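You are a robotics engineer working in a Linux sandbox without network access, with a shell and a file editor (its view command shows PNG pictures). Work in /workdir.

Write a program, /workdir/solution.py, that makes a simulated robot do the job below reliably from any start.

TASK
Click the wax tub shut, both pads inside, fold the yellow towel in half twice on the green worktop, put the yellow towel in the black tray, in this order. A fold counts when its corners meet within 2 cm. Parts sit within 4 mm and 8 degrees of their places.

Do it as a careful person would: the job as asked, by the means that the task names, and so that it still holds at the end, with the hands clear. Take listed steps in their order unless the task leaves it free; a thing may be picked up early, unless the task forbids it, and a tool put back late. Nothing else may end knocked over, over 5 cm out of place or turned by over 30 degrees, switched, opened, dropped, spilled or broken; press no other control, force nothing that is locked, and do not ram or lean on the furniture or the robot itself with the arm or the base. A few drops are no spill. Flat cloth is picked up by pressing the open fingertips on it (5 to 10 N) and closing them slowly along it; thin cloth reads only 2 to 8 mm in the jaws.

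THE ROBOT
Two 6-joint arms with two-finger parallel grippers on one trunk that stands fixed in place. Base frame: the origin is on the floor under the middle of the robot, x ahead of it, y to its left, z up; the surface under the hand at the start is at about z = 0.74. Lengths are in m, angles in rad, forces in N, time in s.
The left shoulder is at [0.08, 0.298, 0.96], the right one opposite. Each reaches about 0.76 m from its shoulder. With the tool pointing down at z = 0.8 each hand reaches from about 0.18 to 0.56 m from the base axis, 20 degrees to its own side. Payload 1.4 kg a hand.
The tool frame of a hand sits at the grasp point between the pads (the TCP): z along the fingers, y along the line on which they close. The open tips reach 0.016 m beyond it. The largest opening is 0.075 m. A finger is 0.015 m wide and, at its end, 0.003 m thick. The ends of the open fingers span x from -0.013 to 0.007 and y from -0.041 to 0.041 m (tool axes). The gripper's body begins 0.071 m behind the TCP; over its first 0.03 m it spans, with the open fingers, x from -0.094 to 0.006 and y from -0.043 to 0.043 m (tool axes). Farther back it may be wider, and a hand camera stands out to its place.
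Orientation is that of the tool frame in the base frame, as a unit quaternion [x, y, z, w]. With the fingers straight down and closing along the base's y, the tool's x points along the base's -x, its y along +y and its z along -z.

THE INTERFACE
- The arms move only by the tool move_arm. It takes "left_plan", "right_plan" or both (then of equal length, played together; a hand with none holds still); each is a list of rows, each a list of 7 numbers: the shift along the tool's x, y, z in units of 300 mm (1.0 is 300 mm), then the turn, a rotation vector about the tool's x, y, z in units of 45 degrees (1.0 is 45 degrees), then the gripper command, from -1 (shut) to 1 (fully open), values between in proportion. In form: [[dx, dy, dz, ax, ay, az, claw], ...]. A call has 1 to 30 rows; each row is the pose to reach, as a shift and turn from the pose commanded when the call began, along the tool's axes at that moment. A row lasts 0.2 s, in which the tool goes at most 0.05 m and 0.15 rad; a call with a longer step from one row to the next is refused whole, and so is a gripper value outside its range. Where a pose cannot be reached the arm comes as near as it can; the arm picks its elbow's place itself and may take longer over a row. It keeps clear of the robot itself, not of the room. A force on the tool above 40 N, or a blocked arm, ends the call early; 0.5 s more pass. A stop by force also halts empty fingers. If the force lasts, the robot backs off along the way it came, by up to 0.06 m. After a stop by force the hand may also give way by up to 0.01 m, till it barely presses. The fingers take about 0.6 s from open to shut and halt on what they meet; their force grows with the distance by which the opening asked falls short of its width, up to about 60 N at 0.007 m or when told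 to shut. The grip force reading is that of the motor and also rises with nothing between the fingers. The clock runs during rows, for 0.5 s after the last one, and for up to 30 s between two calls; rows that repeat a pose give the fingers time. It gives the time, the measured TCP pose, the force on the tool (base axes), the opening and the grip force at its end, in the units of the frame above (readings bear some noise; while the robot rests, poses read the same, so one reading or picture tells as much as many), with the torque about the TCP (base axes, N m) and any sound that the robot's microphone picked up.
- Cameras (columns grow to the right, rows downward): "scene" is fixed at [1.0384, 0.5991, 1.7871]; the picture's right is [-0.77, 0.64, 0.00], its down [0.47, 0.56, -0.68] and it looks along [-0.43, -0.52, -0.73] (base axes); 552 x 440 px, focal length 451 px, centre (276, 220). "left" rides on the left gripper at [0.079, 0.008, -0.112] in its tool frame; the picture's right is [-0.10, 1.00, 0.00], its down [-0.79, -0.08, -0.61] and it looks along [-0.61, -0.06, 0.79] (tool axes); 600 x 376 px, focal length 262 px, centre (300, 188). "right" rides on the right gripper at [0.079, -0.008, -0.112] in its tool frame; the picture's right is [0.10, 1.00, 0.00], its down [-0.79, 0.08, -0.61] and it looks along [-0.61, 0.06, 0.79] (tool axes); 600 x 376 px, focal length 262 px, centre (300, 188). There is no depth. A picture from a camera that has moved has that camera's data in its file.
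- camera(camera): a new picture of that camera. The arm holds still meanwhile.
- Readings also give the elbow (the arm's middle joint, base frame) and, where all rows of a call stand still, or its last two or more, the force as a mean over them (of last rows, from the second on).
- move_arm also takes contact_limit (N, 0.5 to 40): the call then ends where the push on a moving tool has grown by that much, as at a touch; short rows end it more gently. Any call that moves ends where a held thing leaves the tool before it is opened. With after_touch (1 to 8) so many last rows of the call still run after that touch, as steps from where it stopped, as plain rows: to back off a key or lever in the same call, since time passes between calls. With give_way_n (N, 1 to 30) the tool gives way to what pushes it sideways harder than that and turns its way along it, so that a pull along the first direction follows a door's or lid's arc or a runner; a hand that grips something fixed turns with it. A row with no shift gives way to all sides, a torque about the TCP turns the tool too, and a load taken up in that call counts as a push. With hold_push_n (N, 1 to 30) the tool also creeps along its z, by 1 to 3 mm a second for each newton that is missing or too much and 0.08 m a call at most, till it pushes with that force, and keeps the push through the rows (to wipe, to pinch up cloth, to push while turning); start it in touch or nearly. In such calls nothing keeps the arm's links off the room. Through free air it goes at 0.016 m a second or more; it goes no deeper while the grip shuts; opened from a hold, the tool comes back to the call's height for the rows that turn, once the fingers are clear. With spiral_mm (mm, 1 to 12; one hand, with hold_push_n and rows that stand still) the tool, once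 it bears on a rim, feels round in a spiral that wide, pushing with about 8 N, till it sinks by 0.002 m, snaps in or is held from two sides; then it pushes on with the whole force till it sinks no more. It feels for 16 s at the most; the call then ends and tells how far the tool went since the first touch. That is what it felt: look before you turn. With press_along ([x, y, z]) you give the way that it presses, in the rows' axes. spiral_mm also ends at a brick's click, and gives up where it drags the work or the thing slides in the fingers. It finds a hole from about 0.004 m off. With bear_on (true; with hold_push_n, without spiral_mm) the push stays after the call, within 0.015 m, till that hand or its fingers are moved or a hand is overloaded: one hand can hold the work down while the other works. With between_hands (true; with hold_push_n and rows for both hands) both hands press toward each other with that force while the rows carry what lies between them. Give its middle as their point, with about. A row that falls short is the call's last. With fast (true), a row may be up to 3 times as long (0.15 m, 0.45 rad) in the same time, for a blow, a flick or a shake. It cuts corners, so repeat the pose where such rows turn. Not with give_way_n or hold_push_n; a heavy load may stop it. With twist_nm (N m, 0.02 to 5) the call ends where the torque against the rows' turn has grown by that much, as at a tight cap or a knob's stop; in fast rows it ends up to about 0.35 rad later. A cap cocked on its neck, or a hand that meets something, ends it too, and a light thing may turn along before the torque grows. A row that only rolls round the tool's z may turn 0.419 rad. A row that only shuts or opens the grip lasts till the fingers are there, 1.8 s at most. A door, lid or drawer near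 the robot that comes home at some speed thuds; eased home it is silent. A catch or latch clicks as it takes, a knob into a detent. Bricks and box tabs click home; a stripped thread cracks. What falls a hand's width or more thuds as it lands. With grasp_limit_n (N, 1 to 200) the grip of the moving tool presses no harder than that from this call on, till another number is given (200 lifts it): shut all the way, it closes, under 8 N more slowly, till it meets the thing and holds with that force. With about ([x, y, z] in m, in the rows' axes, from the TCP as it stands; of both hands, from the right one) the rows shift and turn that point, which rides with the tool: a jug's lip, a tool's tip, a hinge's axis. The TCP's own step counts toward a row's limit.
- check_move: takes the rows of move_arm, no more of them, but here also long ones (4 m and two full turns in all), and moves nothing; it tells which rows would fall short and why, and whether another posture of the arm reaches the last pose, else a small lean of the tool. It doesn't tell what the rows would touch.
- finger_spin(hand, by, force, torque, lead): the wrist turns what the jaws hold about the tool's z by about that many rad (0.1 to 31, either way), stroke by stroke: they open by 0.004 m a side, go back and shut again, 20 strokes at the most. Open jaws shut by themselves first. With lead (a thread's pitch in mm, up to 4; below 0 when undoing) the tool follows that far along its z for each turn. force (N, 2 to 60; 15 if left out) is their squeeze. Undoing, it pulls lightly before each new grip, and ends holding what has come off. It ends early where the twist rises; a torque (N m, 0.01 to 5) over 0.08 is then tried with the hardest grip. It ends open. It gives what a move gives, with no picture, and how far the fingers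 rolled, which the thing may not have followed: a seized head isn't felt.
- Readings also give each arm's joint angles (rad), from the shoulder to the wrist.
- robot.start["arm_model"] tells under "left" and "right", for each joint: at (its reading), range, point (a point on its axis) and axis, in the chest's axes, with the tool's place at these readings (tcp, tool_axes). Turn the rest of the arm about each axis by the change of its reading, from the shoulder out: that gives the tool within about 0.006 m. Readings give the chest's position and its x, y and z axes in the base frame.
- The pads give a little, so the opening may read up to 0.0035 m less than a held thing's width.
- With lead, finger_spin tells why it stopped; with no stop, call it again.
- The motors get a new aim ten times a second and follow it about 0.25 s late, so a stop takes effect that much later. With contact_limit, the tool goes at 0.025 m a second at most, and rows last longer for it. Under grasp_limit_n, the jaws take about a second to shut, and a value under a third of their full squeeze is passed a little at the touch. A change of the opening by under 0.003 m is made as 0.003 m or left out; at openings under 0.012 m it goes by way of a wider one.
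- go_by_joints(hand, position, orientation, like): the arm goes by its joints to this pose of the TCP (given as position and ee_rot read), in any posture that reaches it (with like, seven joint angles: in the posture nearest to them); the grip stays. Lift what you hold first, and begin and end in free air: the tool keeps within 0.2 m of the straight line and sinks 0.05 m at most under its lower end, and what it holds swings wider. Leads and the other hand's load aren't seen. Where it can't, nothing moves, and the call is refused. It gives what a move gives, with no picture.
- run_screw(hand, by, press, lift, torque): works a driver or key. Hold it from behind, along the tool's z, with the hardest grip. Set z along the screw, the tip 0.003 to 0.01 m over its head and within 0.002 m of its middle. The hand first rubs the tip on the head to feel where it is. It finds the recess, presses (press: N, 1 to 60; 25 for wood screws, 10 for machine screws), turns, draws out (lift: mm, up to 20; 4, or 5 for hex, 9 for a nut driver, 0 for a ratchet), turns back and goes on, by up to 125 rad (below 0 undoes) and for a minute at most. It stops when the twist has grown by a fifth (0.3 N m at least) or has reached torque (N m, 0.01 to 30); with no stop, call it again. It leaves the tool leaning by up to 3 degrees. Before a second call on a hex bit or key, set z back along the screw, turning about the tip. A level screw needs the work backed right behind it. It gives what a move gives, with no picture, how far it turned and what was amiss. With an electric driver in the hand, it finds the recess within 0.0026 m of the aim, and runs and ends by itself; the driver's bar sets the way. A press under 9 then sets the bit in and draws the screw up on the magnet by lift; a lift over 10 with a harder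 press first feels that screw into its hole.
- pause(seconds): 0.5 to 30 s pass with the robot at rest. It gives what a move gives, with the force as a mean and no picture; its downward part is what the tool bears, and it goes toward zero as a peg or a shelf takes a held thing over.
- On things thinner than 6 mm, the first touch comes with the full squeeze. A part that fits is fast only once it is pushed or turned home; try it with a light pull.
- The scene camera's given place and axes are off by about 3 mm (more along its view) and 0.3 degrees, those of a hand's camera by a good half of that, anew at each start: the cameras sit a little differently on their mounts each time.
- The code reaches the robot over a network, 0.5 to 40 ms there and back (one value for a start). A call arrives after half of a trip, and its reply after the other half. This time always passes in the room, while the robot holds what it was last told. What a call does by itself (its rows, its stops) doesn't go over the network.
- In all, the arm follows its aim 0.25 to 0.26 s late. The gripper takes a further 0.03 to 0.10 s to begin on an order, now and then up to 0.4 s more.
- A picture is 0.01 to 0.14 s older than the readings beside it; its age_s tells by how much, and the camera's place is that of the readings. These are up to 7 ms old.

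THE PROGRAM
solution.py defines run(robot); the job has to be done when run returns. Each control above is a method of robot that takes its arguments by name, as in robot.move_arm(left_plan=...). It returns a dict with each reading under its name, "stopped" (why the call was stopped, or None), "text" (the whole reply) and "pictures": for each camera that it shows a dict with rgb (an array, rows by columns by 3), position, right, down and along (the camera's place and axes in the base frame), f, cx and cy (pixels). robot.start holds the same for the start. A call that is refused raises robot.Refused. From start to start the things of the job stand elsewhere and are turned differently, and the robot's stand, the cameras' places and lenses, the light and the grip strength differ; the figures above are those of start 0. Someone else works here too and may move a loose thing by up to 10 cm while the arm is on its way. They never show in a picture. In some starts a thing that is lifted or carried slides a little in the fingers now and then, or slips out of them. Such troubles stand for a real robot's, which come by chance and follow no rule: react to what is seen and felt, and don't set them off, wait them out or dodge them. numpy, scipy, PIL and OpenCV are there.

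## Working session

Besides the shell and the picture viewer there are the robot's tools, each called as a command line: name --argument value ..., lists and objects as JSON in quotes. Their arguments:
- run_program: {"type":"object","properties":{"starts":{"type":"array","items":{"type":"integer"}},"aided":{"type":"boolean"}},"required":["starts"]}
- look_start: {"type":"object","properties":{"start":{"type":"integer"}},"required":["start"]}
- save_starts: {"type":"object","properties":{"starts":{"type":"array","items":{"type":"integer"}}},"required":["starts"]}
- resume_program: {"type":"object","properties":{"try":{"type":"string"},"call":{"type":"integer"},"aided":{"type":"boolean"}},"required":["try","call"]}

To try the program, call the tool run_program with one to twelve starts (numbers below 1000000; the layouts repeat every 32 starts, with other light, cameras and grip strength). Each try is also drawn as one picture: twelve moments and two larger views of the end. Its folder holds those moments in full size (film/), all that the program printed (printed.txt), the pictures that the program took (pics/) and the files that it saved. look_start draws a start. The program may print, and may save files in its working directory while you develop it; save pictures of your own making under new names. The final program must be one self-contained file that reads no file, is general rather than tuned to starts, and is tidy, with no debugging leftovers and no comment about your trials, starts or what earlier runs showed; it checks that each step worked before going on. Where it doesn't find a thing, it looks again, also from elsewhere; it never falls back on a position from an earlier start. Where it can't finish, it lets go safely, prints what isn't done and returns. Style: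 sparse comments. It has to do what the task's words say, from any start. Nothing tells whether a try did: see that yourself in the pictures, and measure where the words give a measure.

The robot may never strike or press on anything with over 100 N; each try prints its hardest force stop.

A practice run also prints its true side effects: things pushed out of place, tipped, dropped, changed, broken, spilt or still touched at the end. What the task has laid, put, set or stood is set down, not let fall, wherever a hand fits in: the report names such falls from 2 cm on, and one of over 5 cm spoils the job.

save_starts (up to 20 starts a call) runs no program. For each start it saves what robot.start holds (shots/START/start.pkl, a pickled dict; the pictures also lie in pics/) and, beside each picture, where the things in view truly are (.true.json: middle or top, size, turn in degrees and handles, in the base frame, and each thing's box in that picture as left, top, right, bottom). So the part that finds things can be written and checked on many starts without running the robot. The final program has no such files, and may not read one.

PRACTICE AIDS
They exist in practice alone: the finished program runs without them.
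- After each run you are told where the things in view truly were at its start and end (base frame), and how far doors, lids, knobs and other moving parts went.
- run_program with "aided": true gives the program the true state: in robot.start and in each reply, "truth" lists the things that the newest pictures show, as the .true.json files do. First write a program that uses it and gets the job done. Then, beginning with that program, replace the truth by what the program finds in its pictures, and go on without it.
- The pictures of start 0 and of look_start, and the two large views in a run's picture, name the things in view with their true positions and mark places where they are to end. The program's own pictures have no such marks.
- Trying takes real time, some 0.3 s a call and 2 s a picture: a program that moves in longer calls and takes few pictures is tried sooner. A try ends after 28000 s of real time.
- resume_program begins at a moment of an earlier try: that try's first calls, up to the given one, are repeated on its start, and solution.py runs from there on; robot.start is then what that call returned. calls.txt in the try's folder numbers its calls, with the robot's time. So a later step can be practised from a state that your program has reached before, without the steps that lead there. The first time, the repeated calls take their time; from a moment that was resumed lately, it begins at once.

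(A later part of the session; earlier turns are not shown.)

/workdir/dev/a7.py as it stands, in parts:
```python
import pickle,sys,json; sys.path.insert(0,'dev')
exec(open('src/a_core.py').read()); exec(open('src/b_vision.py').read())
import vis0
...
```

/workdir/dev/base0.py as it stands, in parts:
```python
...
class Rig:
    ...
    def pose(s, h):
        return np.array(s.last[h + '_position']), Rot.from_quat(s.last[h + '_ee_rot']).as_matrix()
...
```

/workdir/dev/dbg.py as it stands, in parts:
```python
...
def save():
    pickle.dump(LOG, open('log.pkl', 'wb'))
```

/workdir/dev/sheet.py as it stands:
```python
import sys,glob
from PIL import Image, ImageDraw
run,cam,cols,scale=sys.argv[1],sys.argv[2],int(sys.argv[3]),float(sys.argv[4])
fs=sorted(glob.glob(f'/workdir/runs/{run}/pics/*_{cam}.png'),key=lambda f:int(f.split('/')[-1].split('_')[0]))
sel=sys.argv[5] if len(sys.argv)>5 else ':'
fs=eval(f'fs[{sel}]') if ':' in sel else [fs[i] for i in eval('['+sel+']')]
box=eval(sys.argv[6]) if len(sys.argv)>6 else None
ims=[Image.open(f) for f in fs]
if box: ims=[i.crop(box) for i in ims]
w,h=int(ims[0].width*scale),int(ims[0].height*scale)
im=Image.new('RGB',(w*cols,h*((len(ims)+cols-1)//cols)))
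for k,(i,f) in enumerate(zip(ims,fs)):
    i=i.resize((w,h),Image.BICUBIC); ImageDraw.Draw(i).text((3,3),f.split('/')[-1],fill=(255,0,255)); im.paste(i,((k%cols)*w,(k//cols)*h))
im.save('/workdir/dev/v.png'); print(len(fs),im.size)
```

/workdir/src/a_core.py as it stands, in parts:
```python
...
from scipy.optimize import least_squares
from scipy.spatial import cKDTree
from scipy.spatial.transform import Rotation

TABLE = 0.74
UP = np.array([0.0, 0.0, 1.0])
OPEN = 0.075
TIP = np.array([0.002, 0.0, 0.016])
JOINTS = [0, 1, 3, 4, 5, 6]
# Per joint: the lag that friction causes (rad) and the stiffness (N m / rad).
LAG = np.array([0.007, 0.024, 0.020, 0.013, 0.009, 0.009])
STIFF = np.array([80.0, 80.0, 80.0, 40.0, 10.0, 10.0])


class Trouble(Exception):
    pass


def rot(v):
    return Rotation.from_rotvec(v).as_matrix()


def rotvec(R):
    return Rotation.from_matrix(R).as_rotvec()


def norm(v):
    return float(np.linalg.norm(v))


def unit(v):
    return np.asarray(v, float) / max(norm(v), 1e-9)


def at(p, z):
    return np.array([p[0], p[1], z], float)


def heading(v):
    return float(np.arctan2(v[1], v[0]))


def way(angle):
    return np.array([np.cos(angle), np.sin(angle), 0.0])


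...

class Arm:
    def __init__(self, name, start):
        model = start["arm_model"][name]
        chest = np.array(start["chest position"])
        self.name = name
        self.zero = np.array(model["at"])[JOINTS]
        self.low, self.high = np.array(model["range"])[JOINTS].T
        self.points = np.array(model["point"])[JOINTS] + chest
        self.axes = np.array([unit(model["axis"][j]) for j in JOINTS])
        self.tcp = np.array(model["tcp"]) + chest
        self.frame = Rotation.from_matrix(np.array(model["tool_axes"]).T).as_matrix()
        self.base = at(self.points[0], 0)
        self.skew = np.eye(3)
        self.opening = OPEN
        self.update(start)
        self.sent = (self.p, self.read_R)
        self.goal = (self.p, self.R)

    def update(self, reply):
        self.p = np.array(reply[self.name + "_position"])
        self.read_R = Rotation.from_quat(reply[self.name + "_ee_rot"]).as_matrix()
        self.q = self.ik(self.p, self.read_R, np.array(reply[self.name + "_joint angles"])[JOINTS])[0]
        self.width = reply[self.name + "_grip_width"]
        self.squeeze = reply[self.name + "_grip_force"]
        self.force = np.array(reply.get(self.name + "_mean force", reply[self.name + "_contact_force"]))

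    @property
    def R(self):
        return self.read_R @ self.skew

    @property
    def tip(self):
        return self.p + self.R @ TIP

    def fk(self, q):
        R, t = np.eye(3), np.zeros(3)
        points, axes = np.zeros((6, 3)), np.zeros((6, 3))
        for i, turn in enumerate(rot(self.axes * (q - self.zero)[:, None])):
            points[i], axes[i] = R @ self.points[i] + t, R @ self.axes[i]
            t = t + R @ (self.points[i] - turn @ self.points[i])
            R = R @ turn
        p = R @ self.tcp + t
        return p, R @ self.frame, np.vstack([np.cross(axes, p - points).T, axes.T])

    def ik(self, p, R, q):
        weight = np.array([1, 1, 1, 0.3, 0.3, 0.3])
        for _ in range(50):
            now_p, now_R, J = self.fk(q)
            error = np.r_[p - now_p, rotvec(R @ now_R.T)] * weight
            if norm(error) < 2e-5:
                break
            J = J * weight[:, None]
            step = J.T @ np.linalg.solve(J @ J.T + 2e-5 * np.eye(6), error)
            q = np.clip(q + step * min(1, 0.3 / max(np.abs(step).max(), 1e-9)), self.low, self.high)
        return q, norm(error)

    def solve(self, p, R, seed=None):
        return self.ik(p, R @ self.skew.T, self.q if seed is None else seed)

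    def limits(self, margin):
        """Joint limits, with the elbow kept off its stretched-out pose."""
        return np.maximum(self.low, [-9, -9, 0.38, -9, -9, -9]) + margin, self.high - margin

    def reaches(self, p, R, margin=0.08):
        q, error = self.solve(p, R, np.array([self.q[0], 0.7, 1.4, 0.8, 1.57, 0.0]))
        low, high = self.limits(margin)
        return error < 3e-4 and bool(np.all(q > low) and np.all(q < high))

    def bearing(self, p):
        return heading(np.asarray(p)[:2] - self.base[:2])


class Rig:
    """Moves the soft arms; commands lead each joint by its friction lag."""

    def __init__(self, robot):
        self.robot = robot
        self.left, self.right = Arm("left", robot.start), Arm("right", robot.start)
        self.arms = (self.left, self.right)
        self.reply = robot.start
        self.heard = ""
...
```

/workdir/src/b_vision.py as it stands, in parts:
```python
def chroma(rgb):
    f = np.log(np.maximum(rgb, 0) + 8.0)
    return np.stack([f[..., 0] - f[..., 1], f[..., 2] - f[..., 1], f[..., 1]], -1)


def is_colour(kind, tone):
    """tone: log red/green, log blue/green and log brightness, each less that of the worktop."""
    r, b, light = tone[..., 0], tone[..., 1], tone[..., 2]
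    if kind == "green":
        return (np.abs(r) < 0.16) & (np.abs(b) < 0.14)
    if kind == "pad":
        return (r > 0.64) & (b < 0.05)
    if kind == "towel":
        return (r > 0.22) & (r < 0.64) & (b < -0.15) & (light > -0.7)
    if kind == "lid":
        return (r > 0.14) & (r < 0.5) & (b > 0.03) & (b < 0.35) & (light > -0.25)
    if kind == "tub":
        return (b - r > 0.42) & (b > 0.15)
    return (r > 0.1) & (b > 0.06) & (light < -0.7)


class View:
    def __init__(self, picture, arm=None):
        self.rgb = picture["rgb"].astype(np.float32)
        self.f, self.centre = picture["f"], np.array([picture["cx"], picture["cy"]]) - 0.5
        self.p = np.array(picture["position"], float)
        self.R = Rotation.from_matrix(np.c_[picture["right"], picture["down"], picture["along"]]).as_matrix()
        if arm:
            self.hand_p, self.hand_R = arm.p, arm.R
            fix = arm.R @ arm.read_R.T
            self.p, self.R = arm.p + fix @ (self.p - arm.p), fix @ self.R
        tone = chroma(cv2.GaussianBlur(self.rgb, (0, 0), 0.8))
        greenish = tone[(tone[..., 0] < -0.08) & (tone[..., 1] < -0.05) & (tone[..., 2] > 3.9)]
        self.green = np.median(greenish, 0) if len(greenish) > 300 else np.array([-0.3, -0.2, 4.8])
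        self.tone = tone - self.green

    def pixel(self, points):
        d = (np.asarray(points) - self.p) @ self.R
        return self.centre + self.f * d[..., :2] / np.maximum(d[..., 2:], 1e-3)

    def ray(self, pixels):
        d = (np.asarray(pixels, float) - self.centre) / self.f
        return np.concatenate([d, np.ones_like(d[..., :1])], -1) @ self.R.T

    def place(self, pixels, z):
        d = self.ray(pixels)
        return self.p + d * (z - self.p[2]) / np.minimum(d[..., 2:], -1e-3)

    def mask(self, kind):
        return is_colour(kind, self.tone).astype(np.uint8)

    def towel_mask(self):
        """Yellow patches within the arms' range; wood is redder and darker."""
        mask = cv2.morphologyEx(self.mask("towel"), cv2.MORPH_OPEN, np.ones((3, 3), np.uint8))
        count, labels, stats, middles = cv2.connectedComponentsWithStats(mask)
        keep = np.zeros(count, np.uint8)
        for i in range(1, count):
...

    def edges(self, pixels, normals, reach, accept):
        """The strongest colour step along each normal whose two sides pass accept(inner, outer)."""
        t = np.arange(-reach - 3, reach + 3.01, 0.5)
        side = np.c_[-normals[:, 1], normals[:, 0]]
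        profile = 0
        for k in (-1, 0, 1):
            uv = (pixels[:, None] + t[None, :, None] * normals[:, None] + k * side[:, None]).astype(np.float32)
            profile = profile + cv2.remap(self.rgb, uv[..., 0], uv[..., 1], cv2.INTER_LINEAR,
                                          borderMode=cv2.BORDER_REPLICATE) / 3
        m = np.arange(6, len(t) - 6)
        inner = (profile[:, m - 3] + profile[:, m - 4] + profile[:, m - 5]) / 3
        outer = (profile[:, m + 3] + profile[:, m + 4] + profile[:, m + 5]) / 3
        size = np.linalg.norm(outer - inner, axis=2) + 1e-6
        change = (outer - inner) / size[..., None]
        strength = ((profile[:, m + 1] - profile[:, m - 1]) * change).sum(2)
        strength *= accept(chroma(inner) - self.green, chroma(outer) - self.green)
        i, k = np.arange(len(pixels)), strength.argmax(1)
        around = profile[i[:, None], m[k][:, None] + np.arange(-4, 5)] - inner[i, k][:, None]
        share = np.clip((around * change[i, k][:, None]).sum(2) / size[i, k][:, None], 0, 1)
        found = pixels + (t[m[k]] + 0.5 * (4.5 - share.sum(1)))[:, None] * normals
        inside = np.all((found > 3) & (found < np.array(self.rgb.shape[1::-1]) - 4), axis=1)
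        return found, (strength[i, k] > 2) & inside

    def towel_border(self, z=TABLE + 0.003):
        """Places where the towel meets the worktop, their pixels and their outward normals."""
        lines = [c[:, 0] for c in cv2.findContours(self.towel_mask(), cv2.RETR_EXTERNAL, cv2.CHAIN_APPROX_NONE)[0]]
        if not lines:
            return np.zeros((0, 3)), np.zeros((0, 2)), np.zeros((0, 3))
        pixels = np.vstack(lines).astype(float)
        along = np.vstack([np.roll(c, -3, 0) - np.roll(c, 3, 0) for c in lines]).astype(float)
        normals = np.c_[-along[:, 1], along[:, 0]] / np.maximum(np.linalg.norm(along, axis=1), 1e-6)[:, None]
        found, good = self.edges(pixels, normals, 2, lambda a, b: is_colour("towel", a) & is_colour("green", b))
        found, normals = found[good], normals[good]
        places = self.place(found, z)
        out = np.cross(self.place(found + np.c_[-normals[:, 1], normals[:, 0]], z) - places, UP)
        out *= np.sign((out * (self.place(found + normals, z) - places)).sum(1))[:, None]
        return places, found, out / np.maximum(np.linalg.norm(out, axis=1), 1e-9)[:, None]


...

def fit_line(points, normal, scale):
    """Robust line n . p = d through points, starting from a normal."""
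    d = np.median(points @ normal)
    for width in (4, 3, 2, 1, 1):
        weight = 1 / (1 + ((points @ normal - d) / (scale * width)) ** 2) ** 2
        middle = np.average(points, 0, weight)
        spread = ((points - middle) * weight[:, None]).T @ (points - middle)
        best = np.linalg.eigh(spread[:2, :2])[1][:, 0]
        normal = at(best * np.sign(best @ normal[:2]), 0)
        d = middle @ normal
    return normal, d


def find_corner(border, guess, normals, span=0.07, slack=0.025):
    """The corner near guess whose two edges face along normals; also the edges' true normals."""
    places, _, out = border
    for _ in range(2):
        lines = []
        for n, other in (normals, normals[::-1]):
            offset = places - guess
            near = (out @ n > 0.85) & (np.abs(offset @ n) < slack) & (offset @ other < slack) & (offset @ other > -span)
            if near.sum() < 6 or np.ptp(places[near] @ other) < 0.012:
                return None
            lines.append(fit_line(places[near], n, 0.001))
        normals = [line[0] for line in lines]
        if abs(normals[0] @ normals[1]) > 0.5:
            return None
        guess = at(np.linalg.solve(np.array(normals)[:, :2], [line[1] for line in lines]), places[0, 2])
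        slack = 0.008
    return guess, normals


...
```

```bash
cd /workdir && cat > dev/a9.py <<'EOF'
import pickle,sys,json
exec(open('src/a_core.py').read())
np.set_printoptions(precision=2,suppress=True,linewidth=220)
for s,run in ((2,'007'),(9,'007'),(30,'007'),(2,'008')):
    if run=='008': break
    L=pickle.load(open(f'runs/{run}_start{s}/log.pkl','rb')); st=pickle.load(open(f'shots/{s}/start.pkl','rb'))
    for name in ('left','right'):
        arm=Arm(name,st); D=[];E=[]
        for l in L:
            if l[0]=='move':
                m=l[1]; q=np.array(m[name+'_joint angles'])[JOINTS]; p,R,J=arm.fk(q); arm.update(m)
                D.append(np.r_[p-arm.p,rotvec(R@arm.read_R.T),arm.q-q,np.array(m['chest position'])-st['chest position']]*1000)
            if l[0]=='pic' and l[1]==name:
                pic=l[2]; R=np.c_[pic['right'],pic['down'],pic['along']]
                E.append(np.r_[arm.read_R.T@(pic['position']-arm.p),rotvec(arm.read_R.T@R)]*1000)
        D=np.array(D);E=np.array(E); print(s,name,'mean',D.mean(0),'\n        sd',D.std(0),'\n    cam',E.mean(0),E.std(0))
print({k:v for k,v in pic.items() if k!='rgb'})
EOF
python3 dev/a9.py
```

```text
2 left mean [-0.15  0.15 -0.13  0.29  0.22  0.27  0.19  0.31 -1.01  0.41 -0.18 -0.05  0.    0.    0.  ] 
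        sd [0.25 0.24 0.27 1.1  1.23 1.18 0.68 1.13 1.3  1.25 1.07 1.08 0.   0.   0.  ] 
    cam [  78.6     7.08 -111.69 -497.76 -546.65 1600.44] [0.39 0.25 0.16 0.81 1.22 1.13]
2 right mean [-0.09  0.08 -0.07 -0.1   0.04 -0.31 -0.37  0.09 -0.43  0.27 -0.16 -0.67  0.    0.    0.  ] 
        sd [0.27 0.24 0.27 0.88 1.25 1.07 0.86 0.95 1.2  1.09 0.93 1.01 0.   0.   0.  ] 
    cam [  79.83   -7.46 -112.92 -534.02 -484.01 1413.87] [0.3  0.52 0.2  0.87 1.11 1.04]
9 left mean [-0.02  0.01  0.15  0.12 -0.02 -0.12 -0.12  0.23  0.34 -0.59 -0.15  0.03  0.    0.    0.  ] 
        sd [0.3  0.23 0.29 0.91 1.39 1.05 0.84 1.01 1.4  1.28 0.98 0.96 0.   0.   0.  ] 
    cam [  79.27    6.72 -111.59 -495.62 -546.74 1602.57] [0.46 0.25 0.22 0.98 1.23 0.92]
9 right mean [-0.02 -0.12  0.13  0.07 -0.19 -0.06  0.34  0.58 -0.22 -0.13  0.01  0.25  0.    0.    0.  ] 
        sd [0.22 0.24 0.25 1.01 0.99 1.   0.73 1.   1.39 1.21 1.06 0.92 0.   0.   0.  ] 
    cam [  78.81   -6.52 -112.94 -534.64 -483.43 1415.98] [0.66 0.25 0.21 0.93 1.13 0.9 ]
30 left mean [ 0.02 -0.11 -0.09 -0.27 -0.   -0.11 -0.23 -0.21 -0.18  0.44  0.21 -0.17  0.    0.    0.  ] 
        sd [0.26 0.24 0.27 1.03 1.11 0.94 0.9  1.15 1.31 1.21 1.1  1.1  0.   0.   0.  ] 
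    cam [  78.11    7.77 -111.16 -496.15 -546.64 1602.7 ] [0.28 0.62 0.19 1.15 0.75 0.94]
30 right mean [ 0.03 -0.13  0.01  0.04 -0.09  0.    0.43  0.1  -0.17  0.19  0.09  0.42  0.    0.    0.  ] 
        sd [0.21 0.26 0.22 1.05 1.13 0.99 0.93 1.08 1.32 1.27 1.05 1.05 0.   0.   0.  ] 
    cam [  80.23   -8.32 -113.   -534.87 -484.14 1415.94] [0.59 0.56 0.19 0.94 1.04 0.9 ]
{'position': array([ 0.27, -0.4 ,  1.03]), 'right': array([-0.97,  0.  , -0.25]), 'down': array([-0.14,  0.81,  0.57]), 'along': array([ 0.2 ,  0.59, -0.78]), 'f': 262.0, 'cx': 300.0, 'cy': 188.0, 'age_s': 0.103}
```

```bash
cd /workdir && cp src/a_core.py dev/old_core.py && cp src/b_vision.py dev/old_vision.py && python3 - <<'EOF'
s=open('src/a_core.py').read()
a=s.index('class Arm:'); b=s.index('class Rig:')
s=s[:a]+'''class Arm:
    """Kinematics of one arm; offsets and shift take the motors' readings to the hand's true pose."""

    def __init__(self, name, start):
        model = start["arm_model"][name]
        chest = np.array(start["chest position"])
        self.name = name
        self.side = 1 if name == "left" else -1
        self.zero = np.array(model["at"])[JOINTS]
        self.low, self.high = np.array(model["range"])[JOINTS].T
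        self.low[2] = 0.38
        self.points = np.array(model["point"])[JOINTS] + chest
        self.axes = np.array([unit(model["axis"][j]) for j in JOINTS])
        self.tcp = np.array(model["tcp"]) + chest
        self.frame = Rotation.from_matrix(np.array(model["tool_axes"]).T).as_matrix()
        self.base = at(self.points[0], 0)
        self.offsets, self.shift = np.zeros(6), np.zeros(3)
        self.opening = OPEN
        self.q = self.zero
        self.update(start)
        self.sent = self.motor

    def update(self, reply):
        q = np.array(reply[self.name + "_joint angles"])[JOINTS]
        p, _, J = self.chain(q)
        self.motor = q + np.linalg.pinv(J[:3]) @ (reply[self.name + "_position"] - p)
        self.q = np.clip(self.q, self.motor - PLAY, self.motor + PLAY)
        self.width = reply[self.name + "_grip_width"]
        self.force = np.array(reply.get(self.name + "_mean force", reply[self.name + "_contact_force"]))

    @property
    def p(self):
        return self.fk(self.q)[0]

    @property
    def R(self):
        return self.fk(self.q)[1]

    def chain(self, q):
        """The TCP's pose as the robot reckons it, and its Jacobian."""
        R, t = np.eye(3), np.zeros(3)
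        points, axes = np.zeros((6, 3)), np.zeros((6, 3))
        for i, turn in enumerate(rot(self.axes * (q - self.zero)[:, None])):
            points[i], axes[i] = R @ self.points[i] + t, R @ self.axes[i]
            t = t + R @ (self.points[i] - turn @ self.points[i])
            R = R @ turn
        p = R @ self.tcp + t
        return p, R @ self.frame, np.vstack([np.cross(axes, p - points).T, axes.T])

    def fk(self, q):
        """The true pose of the point between the fingertips, and its Jacobian."""
        p, R, J = self.chain(q + self.offsets)
        J[:3] += np.cross(J[3:].T, R @ TIP).T
        return p + R @ TIP + self.shift, R, J

    def ik(self, p, R, q):
        weight = np.array([1, 1, 1, 0.3, 0.3, 0.3])
        for _ in range(40):
            now_p, now_R, J = self.fk(q)
            error = np.r_[p - now_p, rotvec(R @ now_R.T)] * weight
            if norm(error) < 2e-5:
                break
            J = J * weight[:, None]
            step = J.T @ np.linalg.solve(J @ J.T + 2e-5 * np.eye(6), error)
            q = np.clip(q + step * min(1, 0.3 / max(np.abs(step).max(), 1e-9)), self.low, self.high)
        return q, norm(error)

    def reaches(self, p, R, margin=0.08):
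        q, error = self.ik(p, R, np.array([-self.bearing(p), 0.7, 1.4, 0.8, 1.57, 0.0]))
        return error < 3e-4 and bool(np.all(q > self.low + margin) and np.all(q < self.high - margin))

    def bearing(self, p):
        return heading(np.asarray(p)[:2] - self.base[:2])


class Rig:
    """Moves the soft arms; commands lead each joint by its friction lag."""

    def __init__(self, robot):
        self.robot = robot
        self.left, self.right = Arm("left", robot.start), Arm("right", robot.start)
        self.arms = (self.left, self.right)
        self.scene_fix = np.zeros(6)
        self.reply = robot.start
        self.heard = ""

    def take(self, reply):
        self.reply = reply
        self.heard += reply["text"].lower()
        for arm in self.arms:
            arm.update(reply)

    def play(self, plans, **options):
        """plans: for each arm, rows of (joint angles, opening). Returns why it stopped early, if it did."""
        rows = {arm: [(arm.sent, arm.opening)] for arm in plans}
        for i in range(len(next(iter(plans.values())))):
            now = {arm: np.clip(plan[i][0], arm.low + 0.01, arm.high - 0.01) for arm, plan in plans.items()}
            ends = [(arm.chain(rows[arm][-1][0]), arm.chain(q)) for arm, q in now.items()]
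            parts = 1 + int(max(max(norm(a[0] - b[0]) / 0.045, norm(rotvec(a[1].T @ b[1])) / 0.14) for a, b in ends))
            for arm, q in now.items():
                rows[arm] += [(part, plans[arm][i][1]) for part in np.linspace(rows[arm][-1][0], q, parts + 1)[1:]]
        for first in range(1, len(next(iter(rows.values()))), 30):
            call = {}
            for arm in rows:
                p0, R0, _ = arm.chain(arm.sent)
                call[arm.name + "_plan"] = []
                for q, opening in rows[arm][first:first + 30]:
                    p, R, _ = arm.chain(q)
                    row = np.r_[R0.T @ (p - p0) / 0.3, rotvec(R0.T @ R) / (np.pi / 4), np.clip(2 * opening / OPEN - 1, -1, 1)]
                    call[arm.name + "_plan"].append(row.tolist())
            self.take(self.robot.move_arm(**call, **options))
            stop = self.reply["stopped"] or ("out of reach" if "out of reach" in self.reply["text"] else None)
            for arm in rows:
                arm.sent, arm.opening = rows[arm][first:first + 30][-1]
            if stop:
                for arm in rows:
                    arm.sent, arm.opening = arm.motor, rows[arm][first][1]
                return stop
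        return None

    def move(self, paths, step=0.03, hold=1, opening=None, **options):
        """paths: for each arm, the same number of (fingertip position, orientation) waypoints."""
        poses = {arm: [] for arm in paths}
        last = {arm: (arm.p, arm.R) for arm in paths}
        for i in range(len(next(iter(paths.values())))):
            turns = {arm: rotvec(last[arm][1].T @ paths[arm][i][1]) for arm in paths}
            parts = 1 + int(max(max(norm(paths[a][i][0] - last[a][0]) / step, norm(turns[a]) / min(0.13, 6 * step))
                                for a in paths))
            for arm in paths:
                p0, R0 = last[arm]
                for t in np.arange(1, parts + 1) / parts:
                    poses[arm].append((p0 + (paths[arm][i][0] - p0) * t, R0 @ rot(turns[arm] * t)))
                last[arm] = paths[arm][i]
        plans = {}
        for arm in paths:
            q, reached, lead, plan = arm.q, arm.q, np.zeros(6), []
            for p, R in poses[arm]:
                q = arm.ik(p, R, q)[0]
                moved = np.abs(q - reached) > 0.003
                lead = np.where(moved, np.sign(q - reached), lead)
                reached = np.where(moved, q, reached)
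                plan.append((q + lead * arm.lag(q), arm.opening if opening is None else opening))
            plans[arm] = plan + plan[-1:] * hold
        return self.play(plans, **options)

    def settle(self, goals, across=0.001, height=0.0015, tries=5):
        """Creeps up on fingertip positions; the wrist, whose steps are finer, does the last bit."""
        push = {arm: np.full(6, 0.8) for arm in goals}
        before = {}
        for _ in range(tries):
            plans = {}
            for arm, goal in goals.items():
                p, _, J = arm.fk(arm.q)
                error, step = goal - p, np.zeros(6)
                if abs(error[2]) > height or norm(error[:2]) > 0.005:
                    step = np.linalg.solve(J.T @ J + 1e-5 * np.eye(6), J[:3].T @ error)
                elif norm(error[:2]) > across:
                    step[3:5] = np.linalg.lstsq(J[:2, 3:5], error[:2], rcond=None)[0]
                else:
                    continue
                step[np.abs(step) < 0.002] = 0
                if arm in before:
                    was_q, was = before[arm]
                    push[arm] += 0.2 * ((step * was > 0) & (np.abs(arm.q - was_q) < 0.7 * np.abs(was)))
                    push[arm] -= 0.15 * (step * was < 0)
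                before[arm] = (arm.q, step)
                aim = np.where(step == 0, arm.motor, arm.q + step + push[arm] * arm.lag(arm.q) * np.sign(step))
                plans[arm] = [(0.3 * arm.motor + 0.7 * aim, arm.opening), (aim, arm.opening)]
            if not plans or self.play(plans):
                break

    def bearing_on(self, arm, force):
        """Joint commands that make the fingertips push with this force where they stand."""
        give = arm.fk(arm.q)[2][:3].T @ force / STIFF
        return arm.motor + give + np.clip(give, -LAG, LAG)

    def grip(self, arms, opening, rows=3, **options):
        return self.play({arm: [(arm.motor, w) for w in np.linspace(arm.opening, opening, rows + 1)[1:]] + [(arm.motor, opening)]
                          for arm in arms}, **options)

    def look(self, arm=None):
        picture = self.robot.camera(camera=arm.name if arm else "scene")["pictures"]
        return View(picture[arm.name if arm else "scene"], arm, self.scene_fix)
'''
s=s.replace('''    def bearing(self, p):''','''    def lag(self, q):
        """How far each joint trails its command; the shoulder's friction grows with its load."""
        lag = LAG + PLAY
        lag[1] += 0.045 * (norm(self.chain(q)[0][:2] - self.base[:2]) - 0.4)
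        return lag

    def bearing(self, p):''')
s=s.replace('''# Per joint: the lag that friction causes (rad) and the stiffness (N m / rad).
LAG = np.array([0.007, 0.024, 0.020, 0.013, 0.009, 0.009])
''','''# Per joint: the lag that friction causes, the play in the gears (rad) and the stiffness (N m / rad).
LAG = np.array([0.006, 0.022, 0.015, 0.011, 0.007, 0.009])
PLAY = np.array([0.0033, 0.0017, 0.0004, 0.0008, 0.0016, 0.0019])
''').replace("from scipy.spatial import cKDTree\n","")
open('src/a_core.py','w').write(s)

s=open('src/b_vision.py').read()
a=s.index('class View:'); b=s.index('    def pixel(self')
s=s[:a]+'''class View:
    """One picture, with its camera's corrected pose."""

    def __init__(self, picture, arm=None, scene_fix=np.zeros(6)):
        self.rgb = picture["rgb"].astype(np.float32)
        self.f, self.centre = picture["f"], np.array([picture["cx"], picture["cy"]]) - 0.5
        self.arm = arm
        p = np.array(picture["position"], float)
        R = Rotation.from_matrix(np.c_[picture["right"], picture["down"], picture["along"]]).as_matrix()
        if arm:
            hand_p, hand_R, _ = arm.chain(arm.motor)
            self.q, p, R = arm.q, hand_R.T @ (p - hand_p) - TIP, hand_R.T @ R
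        self.mount = (p, R)
        self.aim(scene_fix)
        tone = chroma(cv2.GaussianBlur(self.rgb, (0, 0), 0.8))
        greenish = tone[(tone[..., 0] < -0.08) & (tone[..., 1] < -0.05) & (tone[..., 2] > 3.9)]
        self.green = np.median(greenish, 0) if len(greenish) > 300 else np.array([-0.3, -0.2, 4.8])
        self.tone = tone - self.green

    def aim(self, scene_fix):
        p, R = self.mount
        if self.arm:
            hand_p, hand_R, _ = self.arm.fk(self.q)
            self.p, self.R = hand_p + hand_R @ p, hand_R @ R
        else:
            self.p, self.R = p + scene_fix[:3], rot(scene_fix[3:]) @ R

'''+s[b:]
a=s.index('    def towel_border('); b=s.index('def fit_line(')
s=s[:a]+'''    def border(self, mask, accept):
        """Sub-pixel points on a mask's outline, and their outward normals."""
        lines = [c[:, 0] for c in cv2.findContours(mask, cv2.RETR_EXTERNAL, cv2.CHAIN_APPROX_NONE)[0]]
        if not lines:
            return np.zeros((0, 2)), np.zeros((0, 2))
        along = np.vstack([np.roll(c, -3, 0) - np.roll(c, 3, 0) for c in lines]).astype(float)
        normals = np.c_[-along[:, 1], along[:, 0]] / np.maximum(np.linalg.norm(along, axis=1), 1e-6)[:, None]
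        found, good = self.edges(np.vstack(lines).astype(float), normals, 2, accept)
        return found[good], normals[good]

    def towel_border(self, z=CLOTH):
        """Places where the towel meets the worktop, and their outward normals."""
        found, normals = self.border(self.towel_mask(), lambda a, b: is_colour("towel", a) & is_colour("green", b))
        places = self.place(found, z)
        out = np.cross(self.place(found + np.c_[-normals[:, 1], normals[:, 0]], z) - places, UP)
        out *= np.sign((out * (self.place(found + normals, z) - places)).sum(1))[:, None]
        return places, out / np.maximum(np.linalg.norm(out, axis=1), 1e-9)[:, None]


'''+s[b:]
s=s.replace("places, _, out = border","places, out = border").replace("z=TABLE + 0.003","z=CLOTH")
open('src/b_vision.py','w').write(s)
s=open('src/a_core.py').read().replace("TABLE = 0.74\n","TABLE = 0.74\nCLOTH = TABLE + 0.004\n"); open('src/a_core.py','w').write(s)
EOF
python3 - <<'EOF'
import pickle,cv2,numpy as np
ims=[]
for run,idx in (('007_start2',(6,8,19)),('007_start9',(1,3,5,7)),('007_start30',(1,3,5,7))):
    L=[l for l in pickle.load(open(f'/workdir/runs/{run}/log.pkl','rb')) if l[0]=='pic' and l[1]=='left']
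import glob
print(sorted(glob.glob('/workdir/runs/004_start23/pics/*left.png'))[-8:])
EOF
python3 dev/sheet.py 004_start23 left 3 1 -6:
```

```text
['/workdir/runs/004_start23/pics/069_left.png', '/workdir/runs/004_start23/pics/073_left.png', '/workdir/runs/004_start23/pics/076_left.png', '/workdir/runs/004_start23/pics/078_left.png', '/workdir/runs/004_start23/pics/081_left.png', '/workdir/runs/004_start23/pics/083_left.png', '/workdir/runs/004_start23/pics/085_left.png', '/workdir/runs/004_start23/pics/088_left.png']
6 (1800, 752)
```

View /workdir/dev/v.png

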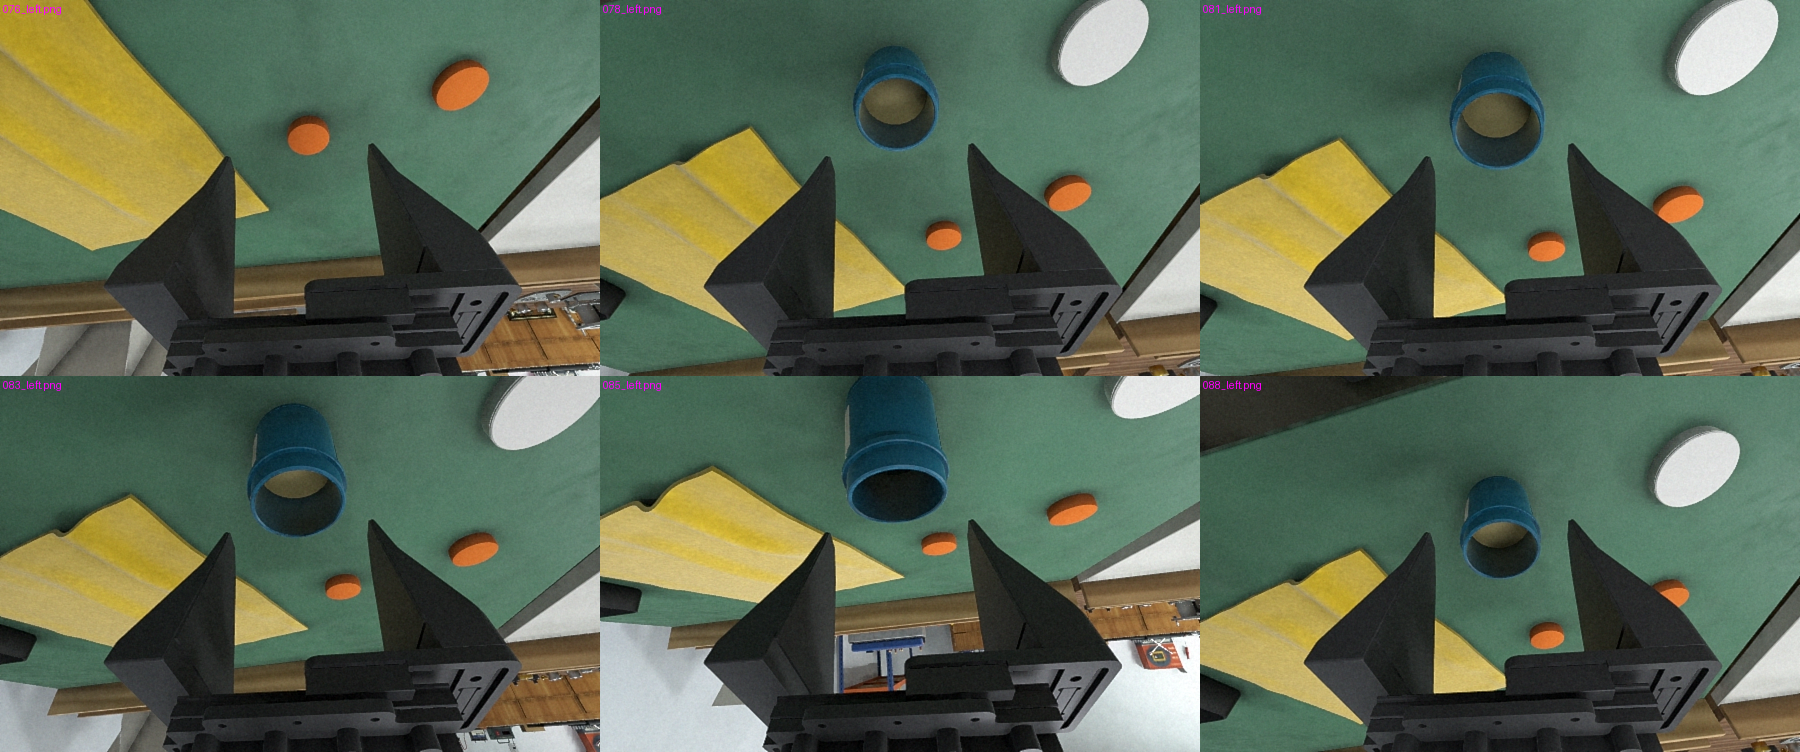

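```bash
cd /workdir && python3 - <<'EOF'
from PIL import Image
im=Image.new('RGB',(1800,1000))
def crop(f,box,s): 
    i=Image.open('runs/004_start23/pics/'+f).crop(box); return i.resize((i.width*s,i.height*s),Image.BICUBIC)
im.paste(crop('085_left.png',(235,0,360,160),6),(0,0))
im.paste(crop('083_left.png',(240,15,355,170),5),(750,0))
im.paste(crop('088_left.png',(440,40,550,140),4),(1340,0))
im.paste(crop('085_left.png',(440,105,510,160),6),(1340,420))
im.save('dev/v.png')
EOF
```

```text
(no output)
```

View /workdir/dev/v.png

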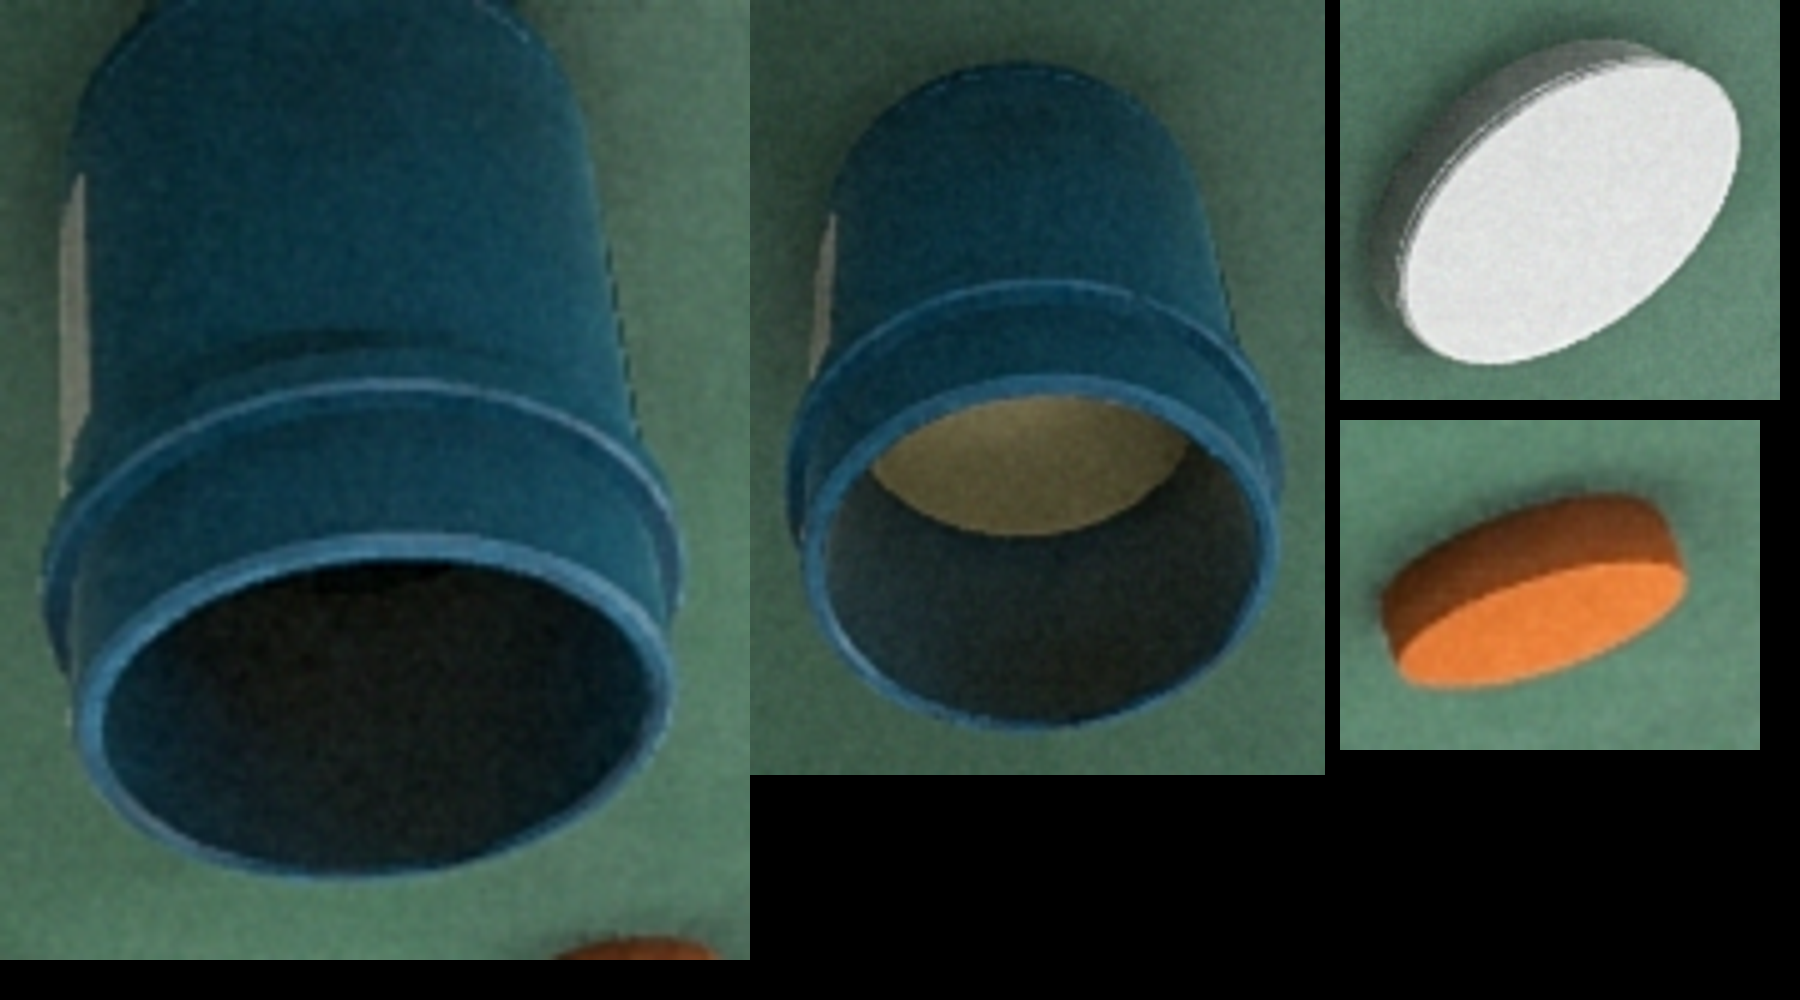

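```bash
cd /workdir && python3 - <<'EOF'
s=open('src/b_vision.py').read()
s=s.replace('''    if kind == "lid":
        return (r > 0.14) & (r < 0.5) & (b > 0.03) & (b < 0.35) & (light > -0.25)
''','''    if kind == "lid":
        return (r > 0.14) & (r < 0.5) & (b > 0.02) & (b < 0.35) & (light > -0.65)
    if kind == "white":
        return is_colour("lid", tone) & (light > 0.15)
''')
s=s.replace('''    return (r > 0.1) & (b > 0.06) & (light < -0.7)''','''    return (r > 0.1) & (r < 0.6) & (b > 0.03) & (light < -0.65)''')
s=s.replace("def border(self, mask, accept):","def border(self, mask, accept, reach=2):").replace("normals, 2, accept)","normals, reach, accept)")
s+='''

def gaps(kind, foot, frame, origin, rays):
    """By how much each ray misses a round thing; zero on its silhouette."""
    o, d = (origin - foot) @ frame, rays @ frame
    slope = d[..., :2] / np.minimum(d[..., 2:], -1e-3)
    nearest = o[2] - (slope @ o[:2]) / np.maximum((slope ** 2).sum(-1), 1e-9)
    return np.min([np.linalg.norm(o[:2] + slope * (np.clip(nearest, low, high) - o[2])[..., None], axis=-1) - radius
                   for radius, low, high in SHAPES[kind]], axis=0)


def silhouette(view, kind, foot, frame=np.eye(3)):
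    mask = np.zeros(view.rgb.shape[:2], np.uint8)
    ring = np.array([way(a) for a in np.linspace(0, 2 * np.pi, 48)])
    for radius, low, high in SHAPES[kind]:
        points = foot + np.vstack([ring * radius + UP * low, ring * radius + UP * high]) @ frame.T
        if np.all((points - view.p) @ view.R[:, 2] > 0.03):
            cv2.fillConvexPoly(mask, cv2.convexHull((view.pixel(points) * 16).astype(np.int32)), 1, shift=4)
    return mask


def fit_round(view, kind, foot, frame=np.eye(3), height=1e-4, reach=8):
    """Fits a round thing's foot, whose height may be off by so much. Returns it and the share of its outline seen."""
    def accept(inner, outer):
        if kind == "tub":
            return is_colour(kind, inner) & (is_colour("green", outer) | is_colour("towel", outer))
        return is_colour(kind, inner) & ~is_colour(kind, outer) & ~is_colour("dark", outer)

    guess, share = foot, 0.0
    for reach in (reach, reach // 2, 2):
        mask = silhouette(view, kind, foot, frame)
        rays = view.ray(view.border(mask, accept, reach)[0])
        if len(rays) < 12:
            return foot, 0.0
        pixel = norm(foot - view.p) / view.f

        def misfit(x):
            return np.r_[gaps(kind, x, frame, view.p, rays) / pixel, (x - guess) @ frame[:, 2] / height]

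        fit = least_squares(misfit, foot, loss=robust(len(rays), reach / 4), x_scale=1e-3)
        foot = fit.x
        share = (np.abs(fit.fun[:-1]) < 1.2).sum() / (3.2 * np.sqrt(mask.sum()))
    return foot, share


def robust(count, scale):
    """Cauchy loss on the first count residuals, squares on the rest."""
    def loss(z):
        k = np.where(np.arange(len(z)) < count, 1 / scale ** 2, 1e-9)
        return np.array([np.log1p(k * z) / k, 1 / (1 + k * z), -k / (1 + k * z) ** 2])
    return loss


def find_round(view, kind):
    """The feet of all such things that stand in plain view, the clearest first."""
    mask = cv2.morphologyEx(view.mask("white" if kind == "lid" else kind), cv2.MORPH_OPEN, np.ones((2, 2), np.uint8))
    if kind == "tub":
        mask = cv2.morphologyEx(mask, cv2.MORPH_CLOSE, np.ones((5, 5), np.uint8))
    count, _, stats, middles = cv2.connectedComponentsWithStats(mask)
    found = []
    for i in 1 + np.argsort(-stats[1:, cv2.CC_STAT_AREA])[:12]:
        foot = at(view.place(middles[i], TABLE + 0.6 * SHAPES[kind][0][2]), TABLE)
        if not (0.1 < foot[0] < 1.0 and abs(foot[1]) < 0.75):
            continue
        area = silhouette(view, kind, foot).sum()
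        if 0.2 * area < stats[i, cv2.CC_STAT_AREA] < 2.3 * area:
            foot, share = fit_round(view, kind, foot, reach=int(np.clip(0.25 * np.sqrt(area), 4, 20)))
            if share > 0.3 and all(norm(foot - other) > 0.03 for _, other in found):
                found.append((share, foot))
    return [foot for _, foot in sorted(found, key=lambda item: -item[0])]
'''
open('src/b_vision.py','w').write(s)
s=open('src/a_core.py').read()
s=s.replace('''STIFF = np.array([80.0, 80.0, 80.0, 40.0, 10.0, 10.0])
''','''STIFF = np.array([80.0, 80.0, 80.0, 40.0, 10.0, 10.0])
# Round things as cylinders: radius, bottom, top.
SHAPES = {
    "pad": [(0.023, 0.0, 0.016)],
    "lid": [(0.030, 0.0, 0.015)],
    "tub": [(0.027, 0.0, 0.064), (0.029, 0.049, 0.051)],
}
''')
open('src/a_core.py','w').write(s)
EOF
cat > dev/t2.py <<'EOF'
import pickle,sys,json,time
exec(open('src/a_core.py').read()); exec(open('src/b_vision.py').read())
np.set_printoptions(precision=1,suppress=True,linewidth=220)
KN={'wax tub':'tub','wax pad':'pad','tub lid':'lid'}
for s in range(32):
    st=pickle.load(open(f'shots/{s}/start.pkl','rb'))
    T=json.load(open(f'shots/{s}/pics/000_scene.true.json'))['things']
    objs=[(KN[t['name']],np.r_[t['centre'][:2],0.74]) for t in T if t['name'] in KN]
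    arm=Arm('left',st); line='%2d'%s; t0=time.time()
    for v in (View(st['pictures']['scene']),View(st['pictures']['left'],arm)):
        for k in SHAPES:
            F=find_round(v,k); tr=[f for kk,f in objs if kk==k]
            line+=' %s %d/%d %s'%(k,len(F),len(tr),[int(1000*min([norm(f-t) for t in tr]+[9])) for f in F])
        line+=' |'
    print(line,'%.2f'%(time.time()-t0))
EOF
python3 dev/t2.py
```

```text
 0 pad 2/2 [8, 3] lid 1/1 [7] tub 1/1 [6] | pad 2/2 [15, 26] lid 1/1 [19] tub 0/1 [] | 0.10
 1 pad 2/2 [0, 0] lid 1/1 [2] tub 1/1 [6] | pad 2/2 [7, 2] lid 1/1 [8] tub 1/1 [11] | 0.10
 2 pad 2/2 [16, 13] lid 1/1 [15] tub 1/1 [19] | pad 2/2 [32, 21] lid 1/1 [14] tub 1/1 [16] | 0.10
 3 pad 2/2 [5, 5] lid 1/1 [7] tub 1/1 [10] | pad 2/2 [17, 22] lid 1/1 [22] tub 1/1 [20] | 0.10
 4 pad 2/2 [9, 9] lid 1/1 [12] tub 1/1 [8] | pad 1/2 [25] lid 1/1 [12] tub 1/1 [19] | 0.09
 5 pad 2/2 [16, 18] lid 1/1 [6] tub 1/1 [6] | pad 2/2 [16, 12] lid 0/1 [] tub 0/1 [] | 0.07
 6 pad 2/2 [6, 10] lid 1/1 [9] tub 0/1 [] | pad 1/2 [14] lid 1/1 [20] tub 0/1 [] | 0.06
 7 pad 2/2 [4, 5] lid 1/1 [4] tub 1/1 [4] | pad 1/2 [18] lid 1/1 [13] tub 1/1 [15] | 0.08
 8 pad 2/2 [4, 5] lid 1/1 [4] tub 1/1 [5] | pad 2/2 [21, 20] lid 1/1 [14] tub 0/1 [] | 0.09
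 9 pad 2/2 [6, 5] lid 1/1 [5] tub 1/1 [6] | pad 1/2 [24] lid 1/1 [17] tub 1/1 [15] | 0.09
10 pad 2/2 [16, 15] lid 1/1 [14] tub 1/1 [23] | pad 2/2 [10, 11] lid 0/1 [] tub 0/1 [] | 0.08
11 pad 2/2 [14, 6] lid 1/1 [13] tub 1/1 [14] | pad 2/2 [14, 18] lid 1/1 [21] tub 1/1 [12] | 0.10
12 pad 2/2 [12, 8] lid 1/1 [9] tub 1/1 [10] | pad 2/2 [15, 9] lid 1/1 [2] tub 0/1 [] | 0.09
13 pad 2/2 [4, 5] lid 1/1 [5] tub 0/1 [] | pad 1/2 [5] lid 1/1 [3] tub 1/1 [9] | 0.10
14 pad 2/2 [8, 8] lid 0/1 [] tub 1/1 [14] | pad 2/2 [4, 15] lid 1/1 [9] tub 1/1 [12] | 0.09
15 pad 2/2 [8, 7] lid 1/1 [9] tub 1/1 [9] | pad 2/2 [2, 14] lid 1/1 [4] tub 0/1 [] | 0.08
16 pad 2/2 [6, 5] lid 1/1 [9] tub 1/1 [8] | pad 2/2 [32, 21] lid 1/1 [16] tub 1/1 [12] | 0.13
17 pad 2/2 [11, 10] lid 1/1 [12] tub 1/1 [15] | pad 2/2 [3, 4] lid 1/1 [3] tub 1/1 [3] | 0.11
18 pad 2/2 [9, 11] lid 1/1 [13] tub 1/1 [16] | pad 2/2 [11, 18] lid 1/1 [13] tub 1/1 [18] | 0.10
19 pad 2/2 [7, 6] lid 1/1 [13] tub 0/1 [] | pad 2/2 [23, 18] lid 1/1 [10] tub 1/1 [16] | 0.08
20 pad 2/2 [8, 8] lid 1/1 [8] tub 1/1 [9] | pad 2/2 [5, 4] lid 1/1 [4] tub 0/1 [] | 0.09
21 pad 2/2 [14, 10] lid 1/1 [12] tub 1/1 [13] | pad 2/2 [4, 11] lid 2/1 [5, 1014] tub 0/1 [] | 0.10
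22 pad 2/2 [5, 5] lid 1/1 [5] tub 1/1 [5] | pad 2/2 [8, 25] lid 2/1 [8, 1065] tub 1/1 [16] | 0.12
23 pad 2/2 [5, 4] lid 1/1 [4] tub 1/1 [5] | pad 2/2 [24, 29] lid 1/1 [25] tub 1/1 [17] | 0.10
24 pad 2/2 [6, 5] lid 1/1 [6] tub 1/1 [8] | pad 2/2 [28, 23] lid 1/1 [26] tub 0/1 [] | 0.11
25 pad 2/2 [3, 6] lid 1/1 [2] tub 0/1 [] | pad 2/2 [6, 8] lid 1/1 [8] tub 1/1 [5] | 0.09
26 pad 2/2 [4, 4] lid 1/1 [4] tub 1/1 [7] | pad 1/2 [39] lid 1/1 [35] tub 0/1 [] | 0.07
27 pad 2/2 [10, 11] lid 1/1 [17] tub 1/1 [20] | pad 2/2 [30, 34] lid 1/1 [22] tub 1/1 [26] | 0.09
28 pad 2/2 [9, 11] lid 1/1 [10] tub 1/1 [6] | pad 2/2 [23, 32] lid 1/1 [24] tub 1/1 [16] | 0.09
29 pad 2/2 [6, 6] lid 1/1 [6] tub 1/1 [10] | pad 2/2 [9, 4] lid 2/1 [2, 1175] tub 1/1 [2] | 0.10
30 pad 2/2 [9, 8] lid 1/1 [11] tub 1/1 [15] | pad 1/2 [18] lid 1/1 [13] tub 1/1 [11] | 0.08
31 pad 2/2 [5, 4] lid 1/1 [5] tub 1/1 [7] | pad 1/2 [15] lid 1/1 [20] tub 1/1 [13] | 0.08
```

```bash
cd /workdir && cat > dev/t3.py <<'EOF'
import pickle,sys,json,time
exec(open('src/a_core.py').read()); exec(open('src/b_vision.py').read())
KN={'wax tub':'tub','wax pad':'pad','tub lid':'lid'}
ims=[]
for s,k in ((6,'tub'),(13,'tub'),(19,'tub'),(25,'tub'),(14,'lid'),(2,'tub')):
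    st=pickle.load(open(f'shots/{s}/start.pkl','rb'))
    T=json.load(open(f'shots/{s}/pics/000_scene.true.json'))['things']
    f=[np.r_[t['centre'][:2],0.74] for t in T if KN.get(t['name'])==k][0]
    v=View(st['pictures']['scene']); u=v.pixel(f+UP*.02).astype(int)
    c=lambda a: cv2.resize(a[u[1]-25:u[1]+25,u[0]-25:u[0]+25],None,fx=6,fy=6,interpolation=cv2.INTER_NEAREST)
    m=np.dstack([v.mask(k),v.mask('green'),v.mask('white')])*255
    ims.append(np.vstack([c(v.rgb.astype(np.uint8)),c(m)])); print(s,fit_round(v,k,f,reach=4))
cv2.imwrite('dev/v.png',np.hstack(ims)[...,::-1])
EOF
python3 dev/t3.py
```

```text
6 (array([0.38831391, 0.37124882, 0.73999993]), np.float64(0.14686133437274201))
13 (array([0.32027936, 0.29122889, 0.73999998]), np.float64(0.18259579608379473))
19 (array([0.48259716, 0.40606423, 0.74000006]), np.float64(0.12590983812896567))
25 (array([0.28469998, 0.43796859, 0.74000005]), np.float64(0.26700287534958717))
14 (array([0.32794286, 0.3050842 , 0.73999934]), np.float64(0.7945975184621167))
2 (array([0.44456672, 0.41847791, 0.73999895]), np.float64(0.5792582902097736))
```

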